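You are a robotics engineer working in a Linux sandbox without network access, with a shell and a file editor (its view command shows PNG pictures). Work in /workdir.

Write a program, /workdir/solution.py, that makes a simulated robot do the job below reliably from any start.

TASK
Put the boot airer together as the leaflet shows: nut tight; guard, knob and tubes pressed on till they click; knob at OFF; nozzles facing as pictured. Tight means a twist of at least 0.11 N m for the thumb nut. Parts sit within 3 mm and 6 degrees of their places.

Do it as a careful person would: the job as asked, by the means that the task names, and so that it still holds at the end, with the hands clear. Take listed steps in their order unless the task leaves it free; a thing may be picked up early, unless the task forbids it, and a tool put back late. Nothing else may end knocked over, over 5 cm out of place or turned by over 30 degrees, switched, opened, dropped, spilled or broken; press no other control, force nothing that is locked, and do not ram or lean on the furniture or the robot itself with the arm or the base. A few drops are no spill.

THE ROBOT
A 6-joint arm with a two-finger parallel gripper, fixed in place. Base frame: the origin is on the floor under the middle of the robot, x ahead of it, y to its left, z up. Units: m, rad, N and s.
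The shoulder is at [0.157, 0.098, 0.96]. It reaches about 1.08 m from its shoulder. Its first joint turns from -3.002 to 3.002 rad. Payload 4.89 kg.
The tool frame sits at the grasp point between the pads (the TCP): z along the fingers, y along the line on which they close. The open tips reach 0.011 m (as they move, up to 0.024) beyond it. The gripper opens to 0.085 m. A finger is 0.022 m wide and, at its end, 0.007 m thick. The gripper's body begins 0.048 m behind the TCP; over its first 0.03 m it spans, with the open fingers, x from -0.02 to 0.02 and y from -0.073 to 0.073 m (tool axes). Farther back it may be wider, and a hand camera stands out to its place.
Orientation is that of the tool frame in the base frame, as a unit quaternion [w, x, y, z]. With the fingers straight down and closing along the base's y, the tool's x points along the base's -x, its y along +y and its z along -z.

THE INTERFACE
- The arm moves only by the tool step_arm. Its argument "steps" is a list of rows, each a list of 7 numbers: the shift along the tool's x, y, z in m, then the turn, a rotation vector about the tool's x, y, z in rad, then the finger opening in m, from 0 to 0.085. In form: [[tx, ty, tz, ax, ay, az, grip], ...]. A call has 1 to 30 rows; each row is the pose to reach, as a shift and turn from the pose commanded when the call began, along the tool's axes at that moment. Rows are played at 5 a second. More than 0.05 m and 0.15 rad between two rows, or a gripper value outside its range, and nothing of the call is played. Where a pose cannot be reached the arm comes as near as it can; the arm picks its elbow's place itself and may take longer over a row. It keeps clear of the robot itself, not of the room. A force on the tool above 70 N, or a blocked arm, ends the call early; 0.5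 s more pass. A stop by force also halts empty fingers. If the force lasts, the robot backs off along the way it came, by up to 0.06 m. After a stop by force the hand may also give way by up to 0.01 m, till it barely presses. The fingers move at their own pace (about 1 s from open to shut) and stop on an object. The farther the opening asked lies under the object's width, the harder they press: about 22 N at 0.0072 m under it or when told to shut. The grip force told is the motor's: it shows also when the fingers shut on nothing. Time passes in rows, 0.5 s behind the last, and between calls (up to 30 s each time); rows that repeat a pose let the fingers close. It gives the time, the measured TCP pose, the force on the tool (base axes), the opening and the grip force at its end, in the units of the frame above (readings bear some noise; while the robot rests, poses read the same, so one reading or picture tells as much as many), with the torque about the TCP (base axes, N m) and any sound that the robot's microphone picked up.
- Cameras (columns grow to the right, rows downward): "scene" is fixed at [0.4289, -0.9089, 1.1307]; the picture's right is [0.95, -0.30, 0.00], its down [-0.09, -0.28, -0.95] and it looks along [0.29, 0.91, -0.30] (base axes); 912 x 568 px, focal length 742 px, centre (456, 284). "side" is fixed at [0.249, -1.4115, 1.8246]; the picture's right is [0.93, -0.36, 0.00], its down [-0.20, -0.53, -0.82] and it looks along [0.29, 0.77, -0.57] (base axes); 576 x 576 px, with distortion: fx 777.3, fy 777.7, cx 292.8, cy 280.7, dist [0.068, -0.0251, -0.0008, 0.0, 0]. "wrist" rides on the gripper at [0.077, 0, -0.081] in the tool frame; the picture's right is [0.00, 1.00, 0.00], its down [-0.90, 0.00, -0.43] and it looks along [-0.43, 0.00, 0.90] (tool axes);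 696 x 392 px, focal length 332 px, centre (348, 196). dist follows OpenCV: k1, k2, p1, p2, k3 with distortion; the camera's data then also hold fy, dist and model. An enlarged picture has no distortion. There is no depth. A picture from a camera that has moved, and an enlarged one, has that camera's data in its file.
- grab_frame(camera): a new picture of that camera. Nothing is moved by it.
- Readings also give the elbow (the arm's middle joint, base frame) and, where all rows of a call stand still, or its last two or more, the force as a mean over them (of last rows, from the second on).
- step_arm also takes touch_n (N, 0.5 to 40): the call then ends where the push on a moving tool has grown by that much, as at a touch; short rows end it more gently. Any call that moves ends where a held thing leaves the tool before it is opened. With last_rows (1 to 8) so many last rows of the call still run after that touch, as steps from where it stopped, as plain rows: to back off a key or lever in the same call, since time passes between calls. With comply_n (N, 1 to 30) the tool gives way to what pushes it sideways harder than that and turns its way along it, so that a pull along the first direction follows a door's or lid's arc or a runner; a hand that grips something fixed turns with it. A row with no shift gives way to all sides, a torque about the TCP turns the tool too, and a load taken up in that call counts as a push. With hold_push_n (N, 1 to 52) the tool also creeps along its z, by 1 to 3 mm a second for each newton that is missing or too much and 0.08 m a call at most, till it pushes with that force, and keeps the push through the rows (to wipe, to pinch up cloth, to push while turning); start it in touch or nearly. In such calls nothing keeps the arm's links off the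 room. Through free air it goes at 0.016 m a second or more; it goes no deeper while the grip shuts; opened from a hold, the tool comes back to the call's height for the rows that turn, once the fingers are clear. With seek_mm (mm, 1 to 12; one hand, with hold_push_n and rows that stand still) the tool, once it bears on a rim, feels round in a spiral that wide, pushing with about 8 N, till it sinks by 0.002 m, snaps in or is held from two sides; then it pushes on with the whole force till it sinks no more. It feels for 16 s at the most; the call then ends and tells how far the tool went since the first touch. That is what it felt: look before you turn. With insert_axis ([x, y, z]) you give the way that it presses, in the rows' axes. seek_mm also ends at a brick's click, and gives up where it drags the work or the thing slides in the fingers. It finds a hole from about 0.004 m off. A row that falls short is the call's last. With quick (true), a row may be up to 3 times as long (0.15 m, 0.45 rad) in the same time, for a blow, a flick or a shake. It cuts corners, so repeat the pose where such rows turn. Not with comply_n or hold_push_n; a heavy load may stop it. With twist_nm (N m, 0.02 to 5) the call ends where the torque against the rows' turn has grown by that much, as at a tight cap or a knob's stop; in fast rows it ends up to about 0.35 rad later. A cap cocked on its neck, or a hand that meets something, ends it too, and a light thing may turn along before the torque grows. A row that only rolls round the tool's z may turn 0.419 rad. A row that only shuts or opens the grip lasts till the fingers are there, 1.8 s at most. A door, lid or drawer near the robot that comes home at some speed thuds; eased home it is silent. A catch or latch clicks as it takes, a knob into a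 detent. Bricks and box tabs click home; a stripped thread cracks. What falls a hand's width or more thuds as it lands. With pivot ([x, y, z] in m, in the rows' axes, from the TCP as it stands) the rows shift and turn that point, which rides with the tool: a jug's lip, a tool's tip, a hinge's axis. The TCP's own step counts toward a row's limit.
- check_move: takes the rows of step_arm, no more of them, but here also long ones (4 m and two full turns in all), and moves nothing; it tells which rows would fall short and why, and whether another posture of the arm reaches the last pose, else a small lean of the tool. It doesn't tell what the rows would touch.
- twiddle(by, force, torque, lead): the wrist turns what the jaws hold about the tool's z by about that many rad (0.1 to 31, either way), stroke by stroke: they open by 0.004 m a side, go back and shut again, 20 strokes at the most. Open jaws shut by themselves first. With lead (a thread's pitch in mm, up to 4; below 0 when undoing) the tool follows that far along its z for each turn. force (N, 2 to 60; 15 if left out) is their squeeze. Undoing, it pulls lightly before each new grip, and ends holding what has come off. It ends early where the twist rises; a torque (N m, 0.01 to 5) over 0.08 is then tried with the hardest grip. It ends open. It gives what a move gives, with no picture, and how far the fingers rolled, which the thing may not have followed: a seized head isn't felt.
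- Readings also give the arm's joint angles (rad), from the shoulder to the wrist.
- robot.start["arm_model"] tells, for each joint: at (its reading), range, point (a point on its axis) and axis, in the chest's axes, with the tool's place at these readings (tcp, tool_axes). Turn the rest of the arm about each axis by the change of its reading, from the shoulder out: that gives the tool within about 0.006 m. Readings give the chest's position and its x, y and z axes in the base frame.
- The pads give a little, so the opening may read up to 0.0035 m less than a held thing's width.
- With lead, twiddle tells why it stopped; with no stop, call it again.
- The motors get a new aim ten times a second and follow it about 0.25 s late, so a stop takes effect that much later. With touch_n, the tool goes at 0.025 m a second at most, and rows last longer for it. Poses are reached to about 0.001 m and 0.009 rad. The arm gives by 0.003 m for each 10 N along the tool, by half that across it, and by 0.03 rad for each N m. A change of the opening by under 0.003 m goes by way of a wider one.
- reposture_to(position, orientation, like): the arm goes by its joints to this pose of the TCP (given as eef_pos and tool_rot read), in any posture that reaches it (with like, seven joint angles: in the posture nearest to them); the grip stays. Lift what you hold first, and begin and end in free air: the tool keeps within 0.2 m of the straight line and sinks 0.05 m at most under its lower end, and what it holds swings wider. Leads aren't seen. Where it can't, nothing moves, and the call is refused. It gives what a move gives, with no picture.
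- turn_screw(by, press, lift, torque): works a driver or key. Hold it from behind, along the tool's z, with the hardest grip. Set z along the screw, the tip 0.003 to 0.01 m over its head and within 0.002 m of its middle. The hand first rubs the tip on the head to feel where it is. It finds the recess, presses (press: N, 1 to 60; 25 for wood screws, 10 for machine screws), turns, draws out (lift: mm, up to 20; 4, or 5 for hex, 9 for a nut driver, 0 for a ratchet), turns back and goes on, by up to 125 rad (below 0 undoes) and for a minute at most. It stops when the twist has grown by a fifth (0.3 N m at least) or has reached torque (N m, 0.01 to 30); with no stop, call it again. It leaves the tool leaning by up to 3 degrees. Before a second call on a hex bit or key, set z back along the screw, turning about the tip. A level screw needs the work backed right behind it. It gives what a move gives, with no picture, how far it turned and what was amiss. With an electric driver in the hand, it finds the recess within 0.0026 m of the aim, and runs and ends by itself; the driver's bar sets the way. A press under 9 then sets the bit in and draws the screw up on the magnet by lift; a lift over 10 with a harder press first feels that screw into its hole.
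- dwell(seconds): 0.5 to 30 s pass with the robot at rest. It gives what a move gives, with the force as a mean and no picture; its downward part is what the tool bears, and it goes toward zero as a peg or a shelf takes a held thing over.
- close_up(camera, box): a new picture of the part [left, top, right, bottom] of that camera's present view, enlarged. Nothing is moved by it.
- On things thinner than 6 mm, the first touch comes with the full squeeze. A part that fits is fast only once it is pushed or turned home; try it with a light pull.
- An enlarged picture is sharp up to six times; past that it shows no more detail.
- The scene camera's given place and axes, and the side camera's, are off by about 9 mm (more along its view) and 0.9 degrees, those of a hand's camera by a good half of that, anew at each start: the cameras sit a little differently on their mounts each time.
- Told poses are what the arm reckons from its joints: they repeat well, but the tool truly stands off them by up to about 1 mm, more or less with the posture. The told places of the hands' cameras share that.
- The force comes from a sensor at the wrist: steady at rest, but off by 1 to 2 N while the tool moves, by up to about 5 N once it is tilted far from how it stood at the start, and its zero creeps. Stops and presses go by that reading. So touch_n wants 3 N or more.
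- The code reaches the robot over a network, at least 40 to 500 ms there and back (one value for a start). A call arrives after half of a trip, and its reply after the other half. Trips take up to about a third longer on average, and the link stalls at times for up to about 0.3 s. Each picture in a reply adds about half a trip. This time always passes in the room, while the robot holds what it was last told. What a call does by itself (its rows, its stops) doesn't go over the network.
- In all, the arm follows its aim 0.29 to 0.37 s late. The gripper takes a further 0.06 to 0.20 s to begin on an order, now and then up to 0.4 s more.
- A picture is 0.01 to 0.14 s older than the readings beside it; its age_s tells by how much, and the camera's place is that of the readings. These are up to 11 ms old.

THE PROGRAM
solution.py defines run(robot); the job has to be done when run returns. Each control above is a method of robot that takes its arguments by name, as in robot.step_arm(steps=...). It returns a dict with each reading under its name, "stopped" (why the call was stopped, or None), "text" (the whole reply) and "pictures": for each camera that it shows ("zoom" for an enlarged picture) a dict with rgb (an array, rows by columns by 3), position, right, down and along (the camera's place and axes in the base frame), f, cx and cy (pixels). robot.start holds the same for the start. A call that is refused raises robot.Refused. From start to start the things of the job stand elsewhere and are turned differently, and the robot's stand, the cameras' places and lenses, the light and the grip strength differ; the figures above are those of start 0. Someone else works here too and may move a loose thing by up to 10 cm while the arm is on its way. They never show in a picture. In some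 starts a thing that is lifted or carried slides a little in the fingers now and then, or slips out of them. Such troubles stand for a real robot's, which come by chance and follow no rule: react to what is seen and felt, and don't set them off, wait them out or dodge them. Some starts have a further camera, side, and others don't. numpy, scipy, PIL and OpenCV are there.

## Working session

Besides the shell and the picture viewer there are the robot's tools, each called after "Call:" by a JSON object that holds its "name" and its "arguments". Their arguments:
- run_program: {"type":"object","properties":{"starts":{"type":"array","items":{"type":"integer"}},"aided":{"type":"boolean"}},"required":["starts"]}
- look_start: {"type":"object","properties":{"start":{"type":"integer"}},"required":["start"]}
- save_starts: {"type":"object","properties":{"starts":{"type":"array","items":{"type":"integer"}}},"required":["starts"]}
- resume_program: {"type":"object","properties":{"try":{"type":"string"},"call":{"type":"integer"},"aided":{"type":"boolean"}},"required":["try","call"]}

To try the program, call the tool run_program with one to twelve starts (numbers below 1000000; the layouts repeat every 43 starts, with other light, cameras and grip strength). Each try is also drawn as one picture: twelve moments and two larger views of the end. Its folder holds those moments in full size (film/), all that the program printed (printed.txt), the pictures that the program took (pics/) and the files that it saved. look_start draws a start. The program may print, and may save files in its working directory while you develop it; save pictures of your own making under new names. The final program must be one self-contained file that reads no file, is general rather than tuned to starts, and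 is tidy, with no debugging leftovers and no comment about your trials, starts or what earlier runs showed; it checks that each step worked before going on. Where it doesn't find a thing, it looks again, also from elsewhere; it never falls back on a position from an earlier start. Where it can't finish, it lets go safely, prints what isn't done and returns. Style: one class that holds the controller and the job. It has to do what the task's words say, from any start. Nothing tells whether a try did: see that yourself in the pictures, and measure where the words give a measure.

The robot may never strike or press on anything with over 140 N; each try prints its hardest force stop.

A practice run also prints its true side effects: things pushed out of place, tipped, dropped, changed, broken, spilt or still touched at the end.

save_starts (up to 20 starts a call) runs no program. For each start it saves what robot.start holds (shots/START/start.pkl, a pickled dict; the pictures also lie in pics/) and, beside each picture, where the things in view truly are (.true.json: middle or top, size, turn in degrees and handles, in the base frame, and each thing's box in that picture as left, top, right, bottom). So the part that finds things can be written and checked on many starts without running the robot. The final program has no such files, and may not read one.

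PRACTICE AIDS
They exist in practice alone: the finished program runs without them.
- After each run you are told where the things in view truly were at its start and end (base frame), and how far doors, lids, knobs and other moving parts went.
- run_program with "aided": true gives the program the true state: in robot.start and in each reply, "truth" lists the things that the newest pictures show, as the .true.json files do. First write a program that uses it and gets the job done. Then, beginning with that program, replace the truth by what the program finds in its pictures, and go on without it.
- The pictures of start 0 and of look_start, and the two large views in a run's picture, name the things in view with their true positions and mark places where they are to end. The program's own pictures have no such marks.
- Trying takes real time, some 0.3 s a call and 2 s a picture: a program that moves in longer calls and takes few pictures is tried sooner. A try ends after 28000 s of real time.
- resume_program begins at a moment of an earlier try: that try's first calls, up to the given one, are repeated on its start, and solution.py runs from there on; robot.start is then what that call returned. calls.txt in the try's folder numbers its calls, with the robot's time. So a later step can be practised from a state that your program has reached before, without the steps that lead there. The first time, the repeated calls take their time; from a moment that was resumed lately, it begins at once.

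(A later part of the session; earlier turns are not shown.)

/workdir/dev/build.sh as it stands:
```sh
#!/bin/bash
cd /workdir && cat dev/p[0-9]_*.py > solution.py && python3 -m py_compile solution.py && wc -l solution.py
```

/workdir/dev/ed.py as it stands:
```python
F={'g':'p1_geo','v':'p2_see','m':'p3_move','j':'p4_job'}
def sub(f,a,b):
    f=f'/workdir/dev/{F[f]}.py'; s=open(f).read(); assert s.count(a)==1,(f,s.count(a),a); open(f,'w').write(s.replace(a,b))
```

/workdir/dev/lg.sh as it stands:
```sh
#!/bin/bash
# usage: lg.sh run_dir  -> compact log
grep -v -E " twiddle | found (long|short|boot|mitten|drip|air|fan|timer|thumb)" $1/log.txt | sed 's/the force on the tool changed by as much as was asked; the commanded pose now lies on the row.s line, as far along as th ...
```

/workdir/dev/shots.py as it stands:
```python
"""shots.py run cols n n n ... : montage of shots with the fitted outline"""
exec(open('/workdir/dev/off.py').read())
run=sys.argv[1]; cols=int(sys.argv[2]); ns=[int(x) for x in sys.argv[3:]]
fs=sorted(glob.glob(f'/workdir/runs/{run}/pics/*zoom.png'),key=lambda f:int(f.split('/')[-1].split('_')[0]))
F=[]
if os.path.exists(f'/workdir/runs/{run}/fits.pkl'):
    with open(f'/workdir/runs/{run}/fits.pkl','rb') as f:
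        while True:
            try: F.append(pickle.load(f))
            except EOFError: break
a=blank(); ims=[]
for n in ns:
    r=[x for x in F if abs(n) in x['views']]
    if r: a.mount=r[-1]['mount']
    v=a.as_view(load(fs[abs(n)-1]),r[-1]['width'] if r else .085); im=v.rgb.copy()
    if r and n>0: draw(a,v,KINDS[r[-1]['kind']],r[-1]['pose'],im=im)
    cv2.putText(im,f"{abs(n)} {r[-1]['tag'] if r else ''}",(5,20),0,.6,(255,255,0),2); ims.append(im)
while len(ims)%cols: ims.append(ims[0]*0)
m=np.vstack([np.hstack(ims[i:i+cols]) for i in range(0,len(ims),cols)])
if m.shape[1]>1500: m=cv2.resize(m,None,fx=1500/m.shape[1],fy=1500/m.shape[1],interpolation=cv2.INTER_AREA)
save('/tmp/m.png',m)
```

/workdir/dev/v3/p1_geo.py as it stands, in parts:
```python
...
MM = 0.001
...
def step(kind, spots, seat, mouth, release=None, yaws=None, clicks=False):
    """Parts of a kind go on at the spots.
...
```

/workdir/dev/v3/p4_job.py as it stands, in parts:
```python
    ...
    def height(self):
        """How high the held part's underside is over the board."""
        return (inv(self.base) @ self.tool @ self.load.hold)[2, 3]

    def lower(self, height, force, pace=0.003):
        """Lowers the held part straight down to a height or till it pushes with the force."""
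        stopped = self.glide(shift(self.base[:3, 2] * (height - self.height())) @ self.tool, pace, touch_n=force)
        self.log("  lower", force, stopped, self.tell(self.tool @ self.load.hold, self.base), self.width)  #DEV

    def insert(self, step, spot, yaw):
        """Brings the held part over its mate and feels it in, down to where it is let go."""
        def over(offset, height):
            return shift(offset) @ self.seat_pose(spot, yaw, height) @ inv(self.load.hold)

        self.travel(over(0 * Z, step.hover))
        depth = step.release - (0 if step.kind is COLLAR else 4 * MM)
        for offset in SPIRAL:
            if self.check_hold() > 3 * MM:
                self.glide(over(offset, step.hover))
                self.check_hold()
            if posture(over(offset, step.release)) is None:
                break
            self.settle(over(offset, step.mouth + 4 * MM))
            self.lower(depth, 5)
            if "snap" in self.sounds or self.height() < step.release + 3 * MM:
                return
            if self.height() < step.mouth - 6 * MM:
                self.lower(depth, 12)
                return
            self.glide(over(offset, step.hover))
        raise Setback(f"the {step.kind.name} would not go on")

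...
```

```bash
cd /workdir; export OMP_NUM_THREADS=1; bash dev/lg.sh runs/020_start5 | awk '/plan timer/{f=1} /plan air/{f=0} f' | grep -v -E "touch None|hold" | cut -c1-150 | tail -26; for d in runs/013_start* runs/020_start*; do echo $d $(bash dev/lg.sh $d | awk '/plan timer/{f=1} /plan air/{f=0} f' | grep -E "lower|snap" | sed -E 's/.*lower ([0-9]+) [A-Za-z]+ \[\S+ \S+ (\S+) \| \S+ \S+ (\S+)\].*/\1:\2(\3)/; s/.*snap.*/SNAP/' | head -8); done; python3 dev/shots.py 020_start57 3 -38 -39 -65 -66 -79 -92
```

```text
400 #38   lower 5 True [-45.4 -51.6 62.5 | -0.2 -0.2 -0.1] 0.0332
407 #39   lower 5 True [-46.5 -52.9 62.7 | -0.1 -0.1 0.3] 0.0332
414 #40   lower 5 True [-44.1 -53.1 62.8 | -0.0 0.2 0.3] 0.0332
420 #41   lower 5 True [-46.4 -50.0 63.8 | -0.1 -0.2 0.1] 0.0332
427 #42   lower 5 True [-46.2 -53.7 63.0 | 0.2 -0.3 -0.3] 0.0332
434 #43   lower 5 True [-43.8 -51.1 63.4 | -0.1 -0.1 -0.1] 0.0332
440 #44   lower 5 True [-48.3 -51.5 63.5 | -0.3 -0.2 0.1] 0.0332
447 #45   lower 5 True [-44.5 -54.5 63.8 | -0.1 0.2 0.3] 0.0332
454 #46   lower 5 True [-45.4 -48.7 63.9 | 0.1 0.1 0.2] 0.0332
460 #47   lower 5 True [-48.0 -54.1 63.9 | -0.4 0.1 0.1] 0.0332
467 #48   lower 5 True [-42.8 -52.0 64.0 | 0.1 0.0 0.1] 0.0332
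468 #48 SETBACK the timer knob would not go on
515 #59 base 0.6 [-0.1 0.0 0.0 | 0.0 0.0 -0.0]
515 #59 found seal ring 0.89 [-211.9 -310.1 7.8 | 0.8 2.1 0.0]
515 #59 found seal ring 0.89 [-211.9 -235.1 7.6 | -0.0 -0.3 -0.0]
515 #59 found seal ring 0.89 [-212.0 309.9 8.4 | 0.1 -1.0 -0.0]
515 #59 found seal ring 0.9 [-212.1 234.9 8.6 | 1.1 0.9 -0.0]
515 #59 plan timer knob 0.9 (0, 326.25, 0, 48) ((-46, -52), 0)
531 #60   inspect 0.84 [0.7 -0.5 -0.9 | -0.5 -0.1 -0.1] [-249.7 -176.9 -0.9 | -0.3 -0.5 98.6]
531 #60 plan timer knob 0.9 (0, 326.25, 0, 48) ((-46, -52), 0)
534 #61   inspect 0.82 [0.0 0.3 -0.4 | -0.3 -0.3 0.2] [-250.0 -177.0 -0.4 | 0.0 -0.4 98.8]
540 #61   grip [-1.1 -0.2 0.1 | -0.0 0.1 -0.1] 0.0332 29.2 [-0.2, -0.6, 0.5]
553 #62   lower 5 True [-45.9 -52.3 61.8 | 0.0 -0.4 -0.1] 0.0336
560 #63     stopped in row 8: touch snap [1.4, 0.5, 0.4]
560 #63   lower 5 True [-45.5 -52.2 53.5 | -0.3 -0.2 -0.3] 0.0336
564 #64   seated 0.93 [0.1 -0.0 -0.3 | -0.2 -0.3 0.2]
runs/013_start0 SNAP 5:53.9(0.3)
runs/013_start1 5:63.5(-0.2) 5:62.9(-0.1) 5:63.8(-0.1) SNAP 5:54.5(-0.0)
runs/013_start10 SNAP 5:53.5(-0.1)
runs/013_start13 SNAP 5:53.7(-0.4)
runs/013_start14 SNAP 5:54.0(-0.1)
runs/013_start18 SNAP 5:52.5(0.1)
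runs/013_start2 SNAP 5:53.7(-0.1)
runs/013_start5 SNAP 5:53.5(-0.4)
runs/013_start6 SNAP 5:53.2(-0.0)
runs/013_start7 5:61.7(0.0) SNAP 5:53.6(-0.1)
runs/013_start8 5:62.1(-0.1) 5:62.0(-0.1) 5:62.5(-0.4) SNAP 5:53.1(-0.0)
runs/013_start9 SNAP 5:53.3(-0.2)
runs/020_start1 SNAP 5:54.7(-0.2)
runs/020_start45 SNAP 5:53.8(-0.0)
runs/020_start46 SNAP 5:53.8(-0.1)
runs/020_start47 SNAP 5:53.6(-0.0)
runs/020_start5 5:61.9(0.1) 5:61.9(-0.1) 5:62.3(0.0) 5:61.5(0.4) 5:61.9(-0.1) 5:62.1(-0.0) 5:62.3(-0.1) 5:62.5(-0.1)
runs/020_start54 SNAP 5:53.4(0.0)
runs/020_start55 SNAP 5:53.8(0.2)
runs/020_start57 SNAP 5:53.8(-0.1)
runs/020_start58 SNAP 5:53.6(0.1)
runs/020_start59 SNAP 5:53.5(-0.2)
runs/020_start60 SNAP 5:53.3(-0.5)
runs/020_start8 SNAP 5:53.2(0.2)
```

View /tmp/m.png

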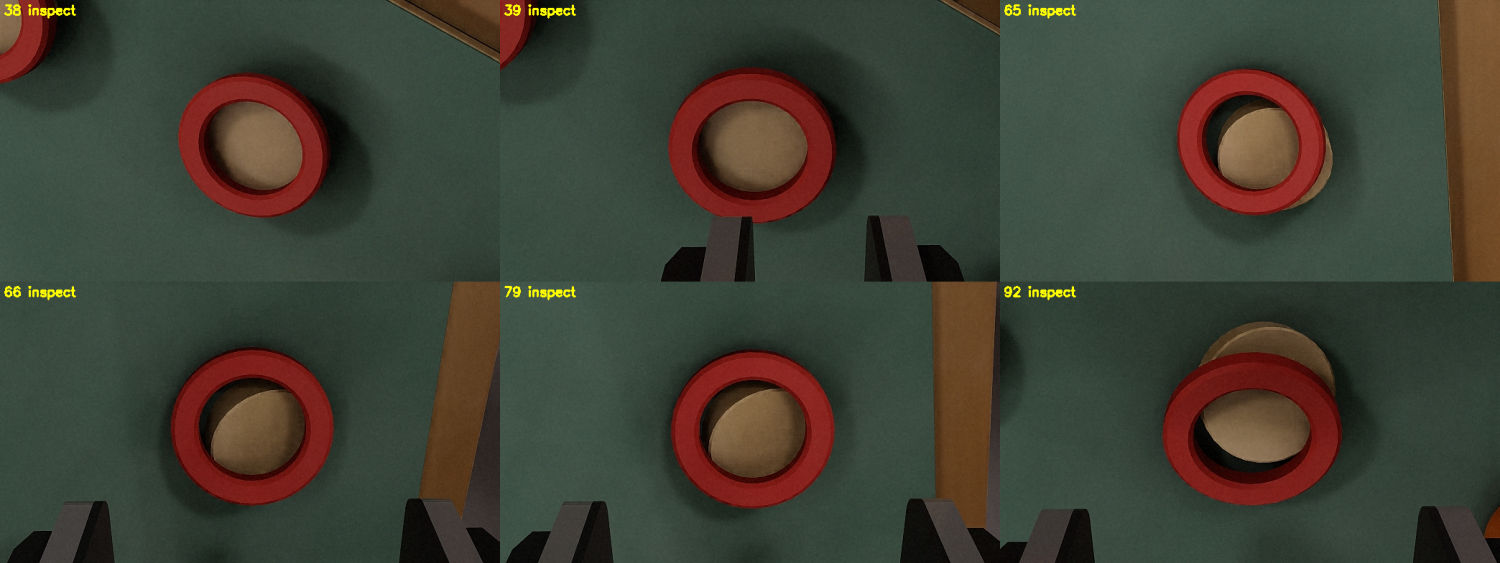

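```bash
cd /workdir; python3 - <<'EOF'
exec(open('/workdir/dev/ed.py').read())
sub('j','''            self.lower(depth, 5)
            if "snap"''','''            self.lower(depth, 5)
            if step.clicks and "snap" not in self.sounds and self.height() < step.mouth - 2.5 * MM:
                self.lower(depth, 12)
            if "snap"''')
EOF
bash dev/build.sh
```

```text
1587 solution.py
```

Call:
{"name": "run_program", "arguments": {"starts": [43,44,48,49,50,51,52,53,56,61,62,90]}}

```text
start 43: the program ran to its end; ended at 858 s after 383 calls; force stops 0; side effects: none; picture: runs/021_start43/film.png
truly, at the start (base frame, m): heater base middle [0.826, 0.023, 0.793], turned -89.0 degrees; fan wheel middle [0.564, 0.15, 0.759], turned -130.0 degrees; air filter middle [0.627, -0.006, 0.758], turned 90.0 degrees; seal ring middle [0.609, 0.329, 0.761], turned -89.0 degrees; boot nozzle middle [0.568, 0.529, 0.757], turned -64.0 degrees; drip collar middle [0.721, 0.497, 0.753], turned -86.0 degrees; seal ring middle [0.619, -0.29, 0.761], turned -89.0 degrees; boot nozzle middle [0.688, -0.306, 0.779], turned 81.0 degrees; drip collar middle [0.595, -0.377, 0.758], turned 68.0 degrees; seal ring middle [0.61, 0.254, 0.761], turned -89.0 degrees; mitten nozzle middle [0.889, 0.42, 0.789], turned -51.0 degrees; seal ring middle [0.618, -0.215, 0.761], turned -89.0 degrees; mitten nozzle middle [0.909, -0.18, 0.789], turned -42.0 degrees; thumb nut middle [0.556, 0.031, 0.751], turned 95.0 degrees; fan guard middle [0.669, 0.111, 0.775], turned 35.0 degrees; timer knob middle [0.652, -0.088, 0.759], turned 149.0 degrees
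truly, at the end (base frame, m): heater base middle [0.826, 0.023, 0.793], turned -89.0 degrees; fan wheel middle [0.785, 0.062, 0.819], turned -134.0 degrees; air filter middle [0.785, 0.063, 0.855], turned 90.0 degrees; seal ring middle [0.808, -0.105, 0.807], turned -89.0 degrees; boot nozzle middle [0.861, 0.085, 0.946], turned -89.0 degrees; drip collar middle [0.877, -0.039, 0.818], turned -177.0 degrees; seal ring middle [0.804, 0.15, 0.807], turned -88.0 degrees; boot nozzle middle [0.863, -0.039, 0.946], turned -89.0 degrees; drip collar middle [0.875, 0.086, 0.818], turned 72.0 degrees; seal ring middle [0.876, -0.039, 0.807], turned -89.0 degrees; mitten nozzle middle [0.808, -0.106, 0.911], turned 90.0 degrees; seal ring middle [0.875, 0.085, 0.807], turned -89.0 degrees; mitten nozzle middle [0.804, 0.15, 0.911], turned 90.0 degrees; thumb nut middle [0.785, 0.062, 0.834], turned 98.0 degrees; fan guard middle [0.785, 0.062, 0.829], turned 35.0 degrees; timer knob middle [0.781, -0.03, 0.813], turned -90.0 degrees
The boot airer is assembled.

start 44: the program ran to its end; ended at 844 s after 384 calls; force stops 0; side effects: none; picture: runs/021_start44/film.png
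truly, at the start (base frame, m): heater base middle [0.624, 0.045, 0.793], turned -89.0 degrees; fan wheel middle [0.42, 0.214, 0.759], turned 102.0 degrees; air filter middle [0.43, -0.066, 0.758], turned -84.0 degrees; seal ring middle [0.407, 0.351, 0.761], turned -89.0 degrees; boot nozzle middle [0.572, 0.489, 0.779], turned 73.0 degrees; drip collar middle [0.62, 0.321, 0.758], turned 125.0 degrees; seal ring middle [0.417, -0.269, 0.761], turned -89.0 degrees; boot nozzle middle [0.396, -0.14, 0.779], turned 86.0 degrees; drip collar middle [0.498, -0.17, 0.758], turned 121.0 degrees; seal ring middle [0.408, 0.276, 0.761], turned -89.0 degrees; mitten nozzle middle [0.589, 0.238, 0.789], turned -174.0 degrees; seal ring middle [0.416, -0.194, 0.761], turned -89.0 degrees; mitten nozzle middle [0.552, -0.342, 0.789], turned -44.0 degrees; thumb nut middle [0.609, 0.419, 0.755], turned -68.0 degrees; fan guard middle [0.378, 0.028, 0.775], turned 67.0 degrees; timer knob middle [0.355, -0.066, 0.755], turned -144.0 degrees
truly, at the end (base frame, m): heater base middle [0.624, 0.045, 0.793], turned -89.0 degrees; fan wheel middle [0.583, 0.085, 0.819], turned 136.0 degrees; air filter middle [0.583, 0.086, 0.855], turned -114.0 degrees; seal ring middle [0.602, 0.173, 0.807], turned -119.0 degrees; boot nozzle middle [0.659, 0.107, 0.946], turned -89.0 degrees; drip collar middle [0.675, -0.016, 0.818], turned 34.0 degrees; seal ring middle [0.673, 0.107, 0.807], turned -90.0 degrees; boot nozzle middle [0.661, -0.017, 0.946], turned -89.0 degrees; drip collar middle [0.673, 0.108, 0.818], turned 121.0 degrees; seal ring middle [0.606, -0.082, 0.807], turned 1.0 degrees; mitten nozzle middle [0.606, -0.084, 0.911], turned 91.0 degrees; seal ring middle [0.675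, -0.016, 0.807], turned -30.0 degrees; mitten nozzle middle [0.602, 0.172, 0.911], turned -88.0 degrees; thumb nut middle [0.583, 0.084, 0.834], turned -38.0 degrees; fan guard middle [0.583, 0.084, 0.829], turned 67.0 degrees; timer knob middle [0.579, -0.008, 0.813], turned -89.0 degrees
The boot airer is assembled.

start 48: the program ran to its end; ended at 932 s after 416 calls; force stops 0; side effects: none; picture: runs/021_start48/film.png
truly, at the start (base frame, m): heater base middle [0.625, -0.015, 0.793], turned -90.0 degrees; fan wheel middle [0.628, 0.309, 0.759], turned 84.0 degrees; air filter middle [0.417, -0.08, 0.758], turned 163.0 degrees; seal ring middle [0.413, 0.295, 0.761], turned -90.0 degrees; boot nozzle middle [0.55, 0.191, 0.779], turned 111.0 degrees; drip collar middle [0.378, 0.406, 0.758], turned -12.0 degrees; seal ring middle [0.413, -0.325, 0.761], turned -90.0 degrees; boot nozzle middle [0.72, -0.239, 0.779], turned -8.0 degrees; drip collar middle [0.546, -0.438, 0.758], turned -13.0 degrees; seal ring middle [0.413, 0.22, 0.761], turned -90.0 degrees; mitten nozzle middle [0.719, 0.215, 0.789], turned -91.0 degrees; seal ring middle [0.413, -0.25, 0.761], turned -90.0 degrees; mitten nozzle middle [0.496, -0.254, 0.789], turned -113.0 degrees; thumb nut middle [0.49, 0.246, 0.755], turned 163.0 degrees; fan guard middle [0.48, 0.044, 0.775], turned -172.0 degrees; timer knob middle [0.375, -0.192, 0.759], turned 9.0 degrees
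truly, at the end (base frame, m): heater base middle [0.624, -0.015, 0.793], turned -90.0 degrees; fan wheel middle [0.584, 0.025, 0.819], turned 90.0 degrees; air filter middle [0.585, 0.026, 0.855], turned 163.0 degrees; seal ring middle [0.674, -0.076, 0.807], turned -90.0 degrees; boot nozzle middle [0.661, -0.077, 0.946], turned -90.0 degrees; drip collar middle [0.674, -0.077, 0.818], turned -16.0 degrees; seal ring middle [0.675, 0.047, 0.807], turned -90.0 degrees; boot nozzle middle [0.661, 0.047, 0.946], turned -90.0 degrees; drip collar middle [0.675, 0.047, 0.818], turned -20.0 degrees; seal ring middle [0.604, -0.143, 0.807], turned -30.0 degrees; mitten nozzle middle [0.604, -0.142, 0.911], turned -91.0 degrees; seal ring middle [0.605, 0.113, 0.807], turned -90.0 degrees; mitten nozzle middle [0.605, 0.113, 0.911], turned -90.0 degrees; thumb nut middle [0.585, 0.025, 0.834], turned 162.0 degrees; fan guard middle [0.585, 0.025, 0.829], turned -172.0 degrees; timer knob middle [0.578, -0.067, 0.813], turned -90.0 degrees
Trying again: a move ended early (stopped in row 8: the held thing left the tool; the commanded pose is now the measured one).
The boot airer is assembled.

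start 49: the program ran to its end; ended at 904 s after 252 calls; force stops 0; side effects: none; picture: runs/021_start49/film.png
truly, at the start (base frame, m): heater base middle [0.725, 0.185, 0.793], turned -90.0 degrees; fan wheel middle [0.59, 0.253, 0.759], turned 164.0 degrees; air filter middle [0.505, 0.122, 0.758], turned 23.0 degrees; seal ring middle [0.513, 0.495, 0.761], turned -90.0 degrees; boot nozzle middle [0.612, 0.654, 0.769], turned 40.0 degrees; drip collar middle [0.526, 0.605, 0.758], turned 2.0 degrees; seal ring middle [0.513, -0.125, 0.761], turned -90.0 degrees; boot nozzle middle [0.537, 0.044, 0.779], turned -76.0 degrees; drip collar middle [0.759, -0.207, 0.758], turned 75.0 degrees; seal ring middle [0.513, 0.42, 0.761], turned -90.0 degrees; mitten nozzle middle [0.656, 0.555, 0.789], turned 119.0 degrees; seal ring middle [0.513, -0.05, 0.761], turned -90.0 degrees; mitten nozzle middle [0.903, -0.186, 0.755], turned -85.0 degrees; thumb nut middle [0.697, 0.444, 0.755], turned -179.0 degrees; fan guard middle [0.478, 0.23, 0.775], turned -4.0 degrees; timer knob middle [0.83, -0.066, 0.759], turned -16.0 degrees
truly, at the end (base frame, m): heater base middle [0.725, 0.185, 0.793], turned -90.0 degrees; fan wheel middle [0.685, 0.225, 0.819], turned -179.0 degrees; air filter middle [0.505, 0.122, 0.758], turned 23.0 degrees; seal ring middle [0.513, 0.495, 0.761], turned -90.0 degrees; boot nozzle middle [0.612, 0.654, 0.769], turned 40.0 degrees; drip collar middle [0.526, 0.605, 0.758], turned 2.0 degrees; seal ring middle [0.513, -0.125, 0.761], turned -90.0 degrees; boot nozzle middle [0.537, 0.044, 0.779], turned -76.0 degrees; drip collar middle [0.759, -0.207, 0.758], turned 75.0 degrees; seal ring middle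 [0.513, 0.42, 0.761], turned -90.0 degrees; mitten nozzle middle [0.656, 0.555, 0.789], turned 119.0 degrees; seal ring middle [0.513, -0.05, 0.761], turned -90.0 degrees; mitten nozzle middle [0.903, -0.186, 0.755], turned -85.0 degrees; thumb nut middle [0.685, 0.225, 0.834], turned -170.0 degrees; fan guard middle [0.685, 0.225, 0.829], turned -4.0 degrees; timer knob middle [0.83, -0.066, 0.759], turned -16.0 degrees
Trying again: the fan guard is not on its seat.
Trying again: the fan guard cannot be taken.
Trying again: the fan guard cannot be taken.
Trying again: the fan guard cannot be taken.
Trying again: the fan guard cannot be taken.
Trying again: the fan guard cannot be taken.
Trying again: the fan guard cannot be taken.
Trying again: the fan guard cannot be taken.
Trying again: the fan guard cannot be taken.
Stopped: the fan guard could not be fitted.
Not fitted: 1 fan guard, 1 timer knob, 1 air filter, 4 seal ring, 2 short tube, 2 long tube, 2 drip collar, 2 mitten nozzle, 2 boot nozzle.

start 50: the program ran to its end; ended at 782 s after 255 calls; force stops 0; side effects: none; picture: runs/021_start50/film.png
truly, at the start (base frame, m): heater base middle [0.727, 0.19, 0.793], turned -90.0 degrees; fan wheel middle [0.594, 0.434, 0.759], turned 0.0 degrees; air filter middle [0.524, 0.026, 0.758], turned -99.0 degrees; seal ring middle [0.514, 0.499, 0.761], turned -90.0 degrees; boot nozzle middle [0.686, 0.413, 0.779], turned 174.0 degrees; drip collar middle [0.693, 0.622, 0.758], turned -167.0 degrees; seal ring middle [0.516, -0.121, 0.761], turned -90.0 degrees; boot nozzle middle [0.832, -0.18, 0.779], turned -28.0 degrees; drip collar middle [0.51, -0.279, 0.754], turned -4.0 degrees; seal ring middle [0.514, 0.424, 0.761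], turned -90.0 degrees; mitten nozzle middle [0.577, 0.657, 0.779], turned 110.0 degrees; seal ring middle [0.516, -0.046, 0.761], turned -90.0 degrees; mitten nozzle middle [0.696, -0.066, 0.789], turned 109.0 degrees; thumb nut middle [0.466, 0.46, 0.755], turned -66.0 degrees; fan guard middle [0.566, 0.153, 0.775], turned -118.0 degrees; timer knob middle [0.672, -0.187, 0.759], turned -36.0 degrees
truly, at the end (base frame, m): heater base middle [0.727, 0.19, 0.793], turned -90.0 degrees; fan wheel middle [0.687, 0.23, 0.819], turned 1.0 degrees; air filter middle [0.524, 0.026, 0.758], turned -99.0 degrees; seal ring middle [0.514, 0.499, 0.761], turned -90.0 degrees; boot nozzle middle [0.686, 0.413, 0.779], turned 174.0 degrees; drip collar middle [0.693, 0.622, 0.758], turned -167.0 degrees; seal ring middle [0.516, -0.121, 0.761], turned -90.0 degrees; boot nozzle middle [0.832, -0.18, 0.779], turned -28.0 degrees; drip collar middle [0.51, -0.279, 0.754], turned -4.0 degrees; seal ring middle [0.514, 0.424, 0.761], turned -90.0 degrees; mitten nozzle middle [0.577, 0.657, 0.779], turned 110.0 degrees; seal ring middle [0.516, -0.046, 0.761], turned -90.0 degrees; mitten nozzle middle [0.696, -0.066, 0.789], turned 109.0 degrees; thumb nut middle [0.687, 0.23, 0.834], turned -58.0 degrees; fan guard middle [0.687, 0.23, 0.829], turned -118.0 degrees; timer knob middle [0.672, -0.187, 0.759], turned -36.0 degrees
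Trying again: the fan guard is not on its seat.
Trying again: the fan guard cannot be taken.
Trying again: the fan guard cannot be taken.
Trying again: the fan guard cannot be taken.
Trying again: the fan guard cannot be taken.
Trying again: the fan guard cannot be taken.
Trying again: the fan guard cannot be taken.
Trying again: the fan guard cannot be taken.
Trying again: the fan guard cannot be taken.
Stopped: the fan guard could not be fitted.
Not fitted: 1 fan guard, 1 timer knob, 1 air filter, 4 seal ring, 2 short tube, 2 long tube, 2 drip collar, 2 mitten nozzle, 2 boot nozzle.

start 51: the program ran to its end; ended at 1456 s after 601 calls; force stops 0; side effects: none; picture: runs/021_start51/film.png
truly, at the start (base frame, m): heater base middle [0.826, 0.195, 0.793], turned -91.0 degrees; fan wheel middle [0.681, 0.332, 0.759], turned -91.0 degrees; air filter middle [0.688, 0.201, 0.758], turned -66.0 degrees; seal ring middle [0.618, 0.508, 0.761], turned -91.0 degrees; boot nozzle middle [0.877, 0.589, 0.779], turned -105.0 degrees; drip collar middle [0.646, 0.683, 0.748], turned 47.0 degrees; seal ring middle [0.61, -0.112, 0.761], turned -91.0 degrees; boot nozzle middle [0.675, -0.003, 0.779], turned 170.0 degrees; drip collar middle [0.692, -0.194, 0.758], turned -177.0 degrees; seal ring middle [0.617, 0.433, 0.761], turned -91.0 degrees; mitten nozzle middle [0.812, 0.446, 0.789], turned -36.0 degrees; seal ring middle [0.611, -0.037, 0.761], turned -91.0 degrees; mitten nozzle middle [0.793, -0.227, 0.789], turned -19.0 degrees; thumb nut middle [0.605, 0.373, 0.755], turned 83.0 degrees; fan guard middle [0.57, 0.274, 0.775], turned -60.0 degrees; timer knob middle [0.912, -0.051, 0.759], turned 109.0 degrees
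truly, at the end (base frame, m): heater base middle [0.826, 0.195, 0.793], turned -91.0 degrees; fan wheel middle [0.786, 0.236, 0.819], turned -91.0 degrees; air filter middle [0.787, 0.236, 0.855], turned -65.0 degrees; seal ring middle [0.807, 0.323, 0.807], turned -90.0 degrees; boot nozzle middle [0.877, 0.589, 0.779], turned -105.0 degrees; drip collar middle [0.875, 0.132, 0.818], turned -17.0 degrees; seal ring middle [0.876, 0.257, 0.807], turned -91.0 degrees; boot nozzle middle [0.862, 0.133, 0.946], turned -91.0 degrees; drip collar middle [0.878, 0.256, 0.818], turned -176.0 degrees; seal ring middle [0.803, 0.067, 0.807], turned -92.0 degrees; mitten nozzle middle [0.804, 0.068, 0.911], turned 89.0 degrees; seal ring middle [0.874, 0.133, 0.807], turned -92.0 degrees; mitten nozzle middle [0.808, 0.324, 0.911], turned 89.0 degrees; thumb nut middle [0.787, 0.236, 0.834], turned 82.0 degrees; fan guard middle [0.787, 0.236, 0.829], turned -60.0 degrees; timer knob middle [0.779, 0.144, 0.813], turned -90.0 degrees
Trying again: the boot nozzle cannot be taken.
Trying again: the boot nozzle cannot be taken.
Trying again: the boot nozzle cannot be taken.
Trying again: the boot nozzle cannot be taken.
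Trying again: the boot nozzle cannot be taken.
Trying again: the boot nozzle cannot be taken.
Trying again: the boot nozzle cannot be taken.
Trying again: the boot nozzle cannot be taken.
Trying again: the boot nozzle cannot be taken.
Trying again: the boot nozzle cannot be taken.
Trying again: the boot nozzle cannot be taken.
Stopped: the boot nozzle could not be fitted.
Not fitted: 1 boot nozzle.

start 52: the program ran to its end; ended at 865 s after 382 calls; force stops 0; side effects: none; picture: runs/021_start52/film.png
truly, at the start (base frame, m): heater base middle [0.625, 0.035, 0.793], turned -90.0 degrees; fan wheel middle [0.486, 0.444, 0.759], turned -180.0 degrees; air filter middle [0.416, -0.004, 0.758], turned -180.0 degrees; seal ring middle [0.413, 0.345, 0.761], turned -90.0 degrees; boot nozzle middle [0.577, 0.292, 0.779], turned 75.0 degrees; drip collar middle [0.753, 0.308, 0.754], turned 21.0 degrees; seal ring middle [0.413, -0.275, 0.761], turned -90.0 degrees; boot nozzle middle [0.487, -0.114, 0.779], turned 35.0 degrees; drip collar middle [0.542, -0.386, 0.758], turned -58.0 degrees; seal ring middle [0.413, 0.27, 0.761], turned -90.0 degrees; mitten nozzle middle [0.366, 0.069, 0.789], turned 173.0 degrees; seal ring middle [0.413, -0.2, 0.761], turned -90.0 degrees; mitten nozzle middle [0.651, -0.365, 0.789], turned -34.0 degrees; thumb nut middle [0.351, 0.177, 0.745], turned 23.0 degrees; fan guard middle [0.448, 0.09, 0.775], turned -90.0 degrees; timer knob middle [0.596, -0.237, 0.759], turned -79.0 degrees
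truly, at the end (base frame, m): heater base middle [0.625, 0.035, 0.793], turned -90.0 degrees; fan wheel middle [0.585, 0.076, 0.819], turned -180.0 degrees; air filter middle [0.586, 0.075, 0.855], turned -180.0 degrees; seal ring middle [0.674, -0.027, 0.807], turned -90.0 degrees; boot nozzle middle [0.661, -0.027, 0.946], turned -90.0 degrees; drip collar middle [0.675, -0.027, 0.818], turned 20.0 degrees; seal ring middle [0.605, 0.164, 0.807], turned -90.0 degrees; boot nozzle middle [0.661, 0.098, 0.946], turned -90.0 degrees; drip collar middle [0.675, 0.097, 0.818], turned -54.0 degrees; seal ring middle [0.604, -0.093, 0.807], turned -150.0 degrees; mitten nozzle middle [0.605, 0.163, 0.911], turned 90.0 degrees; seal ring middle [0.675, 0.098, 0.807], turned -89.0 degrees; mitten nozzle middle [0.605, -0.093, 0.911], turned -90.0 degrees; thumb nut middle [0.585, 0.075, 0.834], turned 27.0 degrees; fan guard middle [0.585, 0.075, 0.829], turned -90.0 degrees; timer knob middle [0.579, -0.017, 0.813], turned -89.0 degrees
The boot airer is assembled.

start 53: the program ran to its end; ended at 857 s after 422 calls; force stops 0; side effects: none; picture: runs/021_start53/film.png
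truly, at the start (base frame, m): heater base middle [0.625, 0.085, 0.793], turned -90.0 degrees; fan wheel middle [0.582, 0.495, 0.759], turned 173.0 degrees; air filter middle [0.475, 0.118, 0.758], turned 18.0 degrees; seal ring middle [0.413, 0.395, 0.761], turned -90.0 degrees; boot nozzle middle [0.387, 0.481, 0.779], turned 75.0 degrees; drip collar middle [0.414, 0.562, 0.753], turned 121.0 degrees; seal ring middle [0.413, -0.225, 0.761], turned -90.0 degrees; boot nozzle middle [0.622, -0.328, 0.779], turned 42.0 degrees; drip collar middle [0.538, -0.343, 0.758], turned -3.0 degrees; seal ring middle [0.413, 0.32, 0.761], turned -90.0 degrees; mitten nozzle middle [0.418, 0.213, 0.789], turned -95.0 degrees; seal ring middle [0.413, -0.15, 0.761], turned -90.0 degrees; mitten nozzle middle [0.493, -0.162, 0.789], turned -149.0 degrees; thumb nut middle [0.649, 0.453, 0.755], turned 71.0 degrees; fan guard middle [0.379, 0.127, 0.775], turned 50.0 degrees; timer knob middle [0.383, -0.033, 0.759], turned -63.0 degrees
truly, at the end (base frame, m): heater base middle [0.625, 0.085, 0.793], turned -90.0 degrees; fan wheel middle [0.584, 0.126, 0.819], turned -180.0 degrees; air filter middle [0.585, 0.125, 0.855], turned 3.0 degrees; seal ring middle [0.604, -0.043, 0.807], turned -120.0 degrees; boot nozzle middle [0.661, 0.147, 0.946], turned -90.0 degrees; drip collar middle [0.675, 0.023, 0.818], turned 26.0 degrees; seal ring middle [0.675, 0.147, 0.807], turned -90.0 degrees; boot nozzle middle [0.661, 0.023, 0.946], turned -90.0 degrees; drip collar middle [0.674, 0.147, 0.818], turned -9.0 degrees; seal ring middle [0.674, 0.023, 0.807], turned -93.0 degrees; mitten nozzle middle [0.604, -0.043, 0.911], turned 90.0 degrees; seal ring middle [0.605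, 0.214, 0.807], turned -91.0 degrees; mitten nozzle middle [0.605, 0.213, 0.911], turned 90.0 degrees; thumb nut middle [0.585, 0.125, 0.834], turned 77.0 degrees; fan guard middle [0.585, 0.125, 0.829], turned 50.0 degrees; timer knob middle [0.579, 0.033, 0.813], turned -90.0 degrees
The boot airer is assembled.

start 56: the program ran to its end; ended at 942 s after 367 calls; force stops 0; side effects: none; picture: runs/021_start56/film.png
truly, at the start (base frame, m): heater base middle [0.775, 0.035, 0.793], turned -90.0 degrees; fan wheel middle [0.566, 0.079, 0.759], turned 173.0 degrees; air filter middle [0.621, -0.056, 0.758], turned 51.0 degrees; seal ring middle [0.563, 0.345, 0.761], turned -90.0 degrees; boot nozzle middle [0.741, 0.34, 0.779], turned -5.0 degrees; drip collar middle [0.587, 0.492, 0.756], turned -120.0 degrees; seal ring middle [0.563, -0.275, 0.761], turned -90.0 degrees; boot nozzle middle [0.646, -0.223, 0.779], turned 126.0 degrees; drip collar middle [0.563, -0.446, 0.748], turned 113.0 degrees; seal ring middle [0.563, 0.27, 0.761], turned -90.0 degrees; mitten nozzle middle [0.831, 0.364, 0.789], turned 39.0 degrees; seal ring middle [0.563, -0.2, 0.761], turned -90.0 degrees; mitten nozzle middle [0.752, -0.35, 0.789], turned 155.0 degrees; thumb nut middle [0.502, 0.396, 0.75], turned 126.0 degrees; fan guard middle [0.524, -0.105, 0.775], turned 164.0 degrees; timer knob middle [0.616, 0.21, 0.759], turned 48.0 degrees
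truly, at the end (base frame, m): heater base middle [0.775, 0.035, 0.793], turned -90.0 degrees; fan wheel middle [0.735, 0.076, 0.819], turned -180.0 degrees; air filter middle [0.736, 0.075, 0.855], turned 51.0 degrees; seal ring middle [0.755, 0.163, 0.807], turned -89.0 degrees; boot nozzle middle [0.811, 0.097, 0.946], turned -90.0 degrees; drip collar middle [0.825, -0.027, 0.818], turned -30.0 degrees; seal ring middle [0.824, -0.027, 0.807], turned -90.0 degrees; boot nozzle middle [0.811, -0.026, 0.946], turned -90.0 degrees; drip collar middle [0.825, 0.097, 0.818], turned -169.0 degrees; seal ring middle [0.755, -0.093, 0.807], turned -92.0 degrees; mitten nozzle middle [0.755, -0.093, 0.911], turned 91.0 degrees; seal ring middle [0.826, 0.097, 0.807], turned -92.0 degrees; mitten nozzle middle [0.755, 0.164, 0.911], turned -90.0 degrees; thumb nut middle [0.735, 0.075, 0.834], turned 136.0 degrees; fan guard middle [0.735, 0.075, 0.829], turned 164.0 degrees; timer knob middle [0.729, -0.017, 0.813], turned -90.0 degrees
The boot airer is assembled.

start 61: the program ran to its end; ended at 884 s after 397 calls; force stops 0; side effects: none; picture: runs/021_start61/film.png
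truly, at the start (base frame, m): heater base middle [0.725, 0.135, 0.793], turned -90.0 degrees; fan wheel middle [0.503, 0.272, 0.759], turned -148.0 degrees; air filter middle [0.511, 0.088, 0.758], turned 47.0 degrees; seal ring middle [0.513, 0.445, 0.761], turned -90.0 degrees; boot nozzle middle [0.63, 0.475, 0.779], turned 12.0 degrees; drip collar middle [0.522, 0.522, 0.758], turned 119.0 degrees; seal ring middle [0.513, -0.175, 0.761], turned -90.0 degrees; boot nozzle middle [0.622, -0.375, 0.757], turned -97.0 degrees; drip collar middle [0.473, -0.011, 0.758], turned 8.0 degrees; seal ring middle [0.513, 0.37, 0.761], turned -90.0 degrees; mitten nozzle middle [0.554, 0.678, 0.755], turned 40.0 degrees; seal ring middle [0.513, -0.1, 0.761], turned -90.0 degrees; mitten nozzle middle [0.57, -0.239, 0.789], turned -38.0 degrees; thumb nut middle [0.731, 0.329, 0.755], turned -62.0 degrees; fan guard middle [0.548, 0.19, 0.775], turned -90.0 degrees; timer knob middle [0.557, -0.043, 0.759], turned -43.0 degrees
truly, at the end (base frame, m): heater base middle [0.725, 0.135, 0.793], turned -90.0 degrees; fan wheel middle [0.685, 0.176, 0.819], turned -135.0 degrees; air filter middle [0.685, 0.175, 0.855], turned 47.0 degrees; seal ring middle [0.705, 0.264, 0.807], turned -90.0 degrees; boot nozzle middle [0.761, 0.197, 0.946], turned -90.0 degrees; drip collar middle [0.775, 0.073, 0.818], turned 116.0 degrees; seal ring middle [0.775, 0.074, 0.807], turned -88.0 degrees; boot nozzle middle [0.761, 0.074, 0.946], turned -90.0 degrees; drip collar middle [0.775, 0.197, 0.818], turned 9.0 degrees; seal ring middle [0.704, 0.007, 0.807], turned -89.0 degrees; mitten nozzle middle [0.705, 0.264, 0.911], turned -90.0 degrees; seal ring middle [0.775, 0.197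, 0.807], turned -91.0 degrees; mitten nozzle middle [0.705, 0.007, 0.911], turned -91.0 degrees; thumb nut middle [0.685, 0.175, 0.834], turned 22.0 degrees; fan guard middle [0.685, 0.175, 0.829], turned -91.0 degrees; timer knob middle [0.679, 0.083, 0.813], turned -90.0 degrees
The boot airer is assembled.

start 62: the program ran to its end; ended at 800 s after 358 calls; force stops 0; side effects: none; picture: runs/021_start62/film.png
truly, at the start (base frame, m): heater base middle [0.675, 0.185, 0.793], turned -90.0 degrees; fan wheel middle [0.456, 0.277, 0.759], turned -43.0 degrees; air filter middle [0.433, 0.161, 0.758], turned -30.0 degrees; seal ring middle [0.463, 0.495, 0.761], turned -90.0 degrees; boot nozzle middle [0.476, 0.666, 0.769], turned 46.0 degrees; drip collar middle [0.555, 0.656, 0.754], turned 1.0 degrees; seal ring middle [0.463, -0.125, 0.761], turned -90.0 degrees; boot nozzle middle [0.595, -0.066, 0.779], turned -141.0 degrees; drip collar middle [0.567, -0.214, 0.758], turned 78.0 degrees; seal ring middle [0.463, 0.42, 0.761], turned -90.0 degrees; mitten nozzle middle [0.627, 0.394, 0.789], turned -146.0 degrees; seal ring middle [0.463, -0.05, 0.761], turned -90.0 degrees; mitten nozzle middle [0.433, 0.08, 0.789], turned 170.0 degrees; thumb nut middle [0.547, 0.567, 0.755], turned 85.0 degrees; fan guard middle [0.54, 0.412, 0.775], turned -103.0 degrees; timer knob middle [0.764, -0.017, 0.759], turned 82.0 degrees
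truly, at the end (base frame, m): heater base middle [0.675, 0.185, 0.793], turned -90.0 degrees; fan wheel middle [0.635, 0.225, 0.819], turned 0.0 degrees; air filter middle [0.635, 0.226, 0.855], turned -57.0 degrees; seal ring middle [0.725, 0.247, 0.807], turned -91.0 degrees; boot nozzle middle [0.711, 0.123, 0.946], turned -90.0 degrees; drip collar middle [0.725, 0.124, 0.818], turned -55.0 degrees; seal ring middle [0.654, 0.313, 0.807], turned -87.0 degrees; boot nozzle middle [0.711, 0.247, 0.946], turned -90.0 degrees; drip collar middle [0.724, 0.248, 0.818], turned 64.0 degrees; seal ring middle [0.654, 0.057, 0.807], turned -121.0 degrees; mitten nozzle middle [0.655, 0.058, 0.911], turned 90.0 degrees; seal ring middle [0.725, 0.123, 0.807], turned -90.0 degrees; mitten nozzle middle [0.655, 0.313, 0.911], turned 90.0 degrees; thumb nut middle [0.635, 0.225, 0.834], turned 57.0 degrees; fan guard middle [0.635, 0.225, 0.829], turned -74.0 degrees; timer knob middle [0.629, 0.133, 0.813], turned -89.0 degrees
The boot airer is assembled.

start 90: the program ran to its end; ended at 888 s after 276 calls; force stops 0; side effects: none; picture: runs/021_start90/film.png
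truly, at the start (base frame, m): heater base middle [0.734, 0.107, 0.793], turned -90.0 degrees; fan wheel middle [0.558, 0.046, 0.759], turned -169.0 degrees; air filter middle [0.479, 0.033, 0.758], turned -66.0 degrees; seal ring middle [0.519, 0.415, 0.761], turned -90.0 degrees; boot nozzle middle [0.668, 0.452, 0.779], turned -18.0 degrees; drip collar middle [0.536, 0.578, 0.754], turned 55.0 degrees; seal ring middle [0.525, -0.205, 0.761], turned -90.0 degrees; boot nozzle middle [0.664, -0.226, 0.779], turned -113.0 degrees; drip collar middle [0.549, -0.309, 0.758], turned -166.0 degrees; seal ring middle [0.52, 0.34, 0.761], turned -90.0 degrees; mitten nozzle middle [0.485, 0.465, 0.789], turned 0.0 degrees; seal ring middle [0.524, -0.13, 0.761], turned -90.0 degrees; mitten nozzle middle [0.755, -0.102, 0.789], turned 90.0 degrees; thumb nut middle [0.485, 0.285, 0.755], turned 88.0 degrees; fan guard middle [0.49, 0.179, 0.775], turned 20.0 degrees; timer knob middle [0.566, 0.118, 0.759], turned 67.0 degrees
truly, at the end (base frame, m): heater base middle [0.734, 0.107, 0.793], turned -90.0 degrees; fan wheel middle [0.694, 0.147, 0.819], turned -179.0 degrees; air filter middle [0.479, 0.033, 0.758], turned -66.0 degrees; seal ring middle [0.519, 0.415, 0.761], turned -90.0 degrees; boot nozzle middle [0.668, 0.452, 0.779], turned -18.0 degrees; drip collar middle [0.536, 0.578, 0.754], turned 55.0 degrees; seal ring middle [0.525, -0.205, 0.761], turned -90.0 degrees; boot nozzle middle [0.664, -0.226, 0.779], turned -113.0 degrees; drip collar middle [0.549, -0.309, 0.758], turned -166.0 degrees; seal ring middle [0.52, 0.34, 0.761], turned -90.0 degrees; mitten nozzle middle [0.485, 0.465, 0.789], turned 0.0 degrees; seal ring middle [0.524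, -0.13, 0.761], turned -90.0 degrees; mitten nozzle middle [0.755, -0.102, 0.789], turned 90.0 degrees; thumb nut middle [0.694, 0.147, 0.834], turned 68.0 degrees; fan guard middle [0.694, 0.147, 0.829], turned 20.0 degrees; timer knob middle [0.566, 0.118, 0.759], turned 67.0 degrees
Trying again: the thumb nut is not where it was.
Trying again: the fan guard is not on its seat.
Trying again: the fan guard cannot be taken.
Trying again: the fan guard cannot be taken.
Trying again: the fan guard cannot be taken.
Trying again: the fan guard cannot be taken.
Trying again: the fan guard cannot be taken.
Trying again: the fan guard cannot be taken.
Trying again: the fan guard cannot be taken.
Trying again: the fan guard cannot be taken.
Stopped: the fan guard could not be fitted.
Not fitted: 1 fan guard, 1 timer knob, 1 air filter, 4 seal ring, 2 short tube, 2 long tube, 2 drip collar, 2 mitten nozzle, 2 boot nozzle.
```

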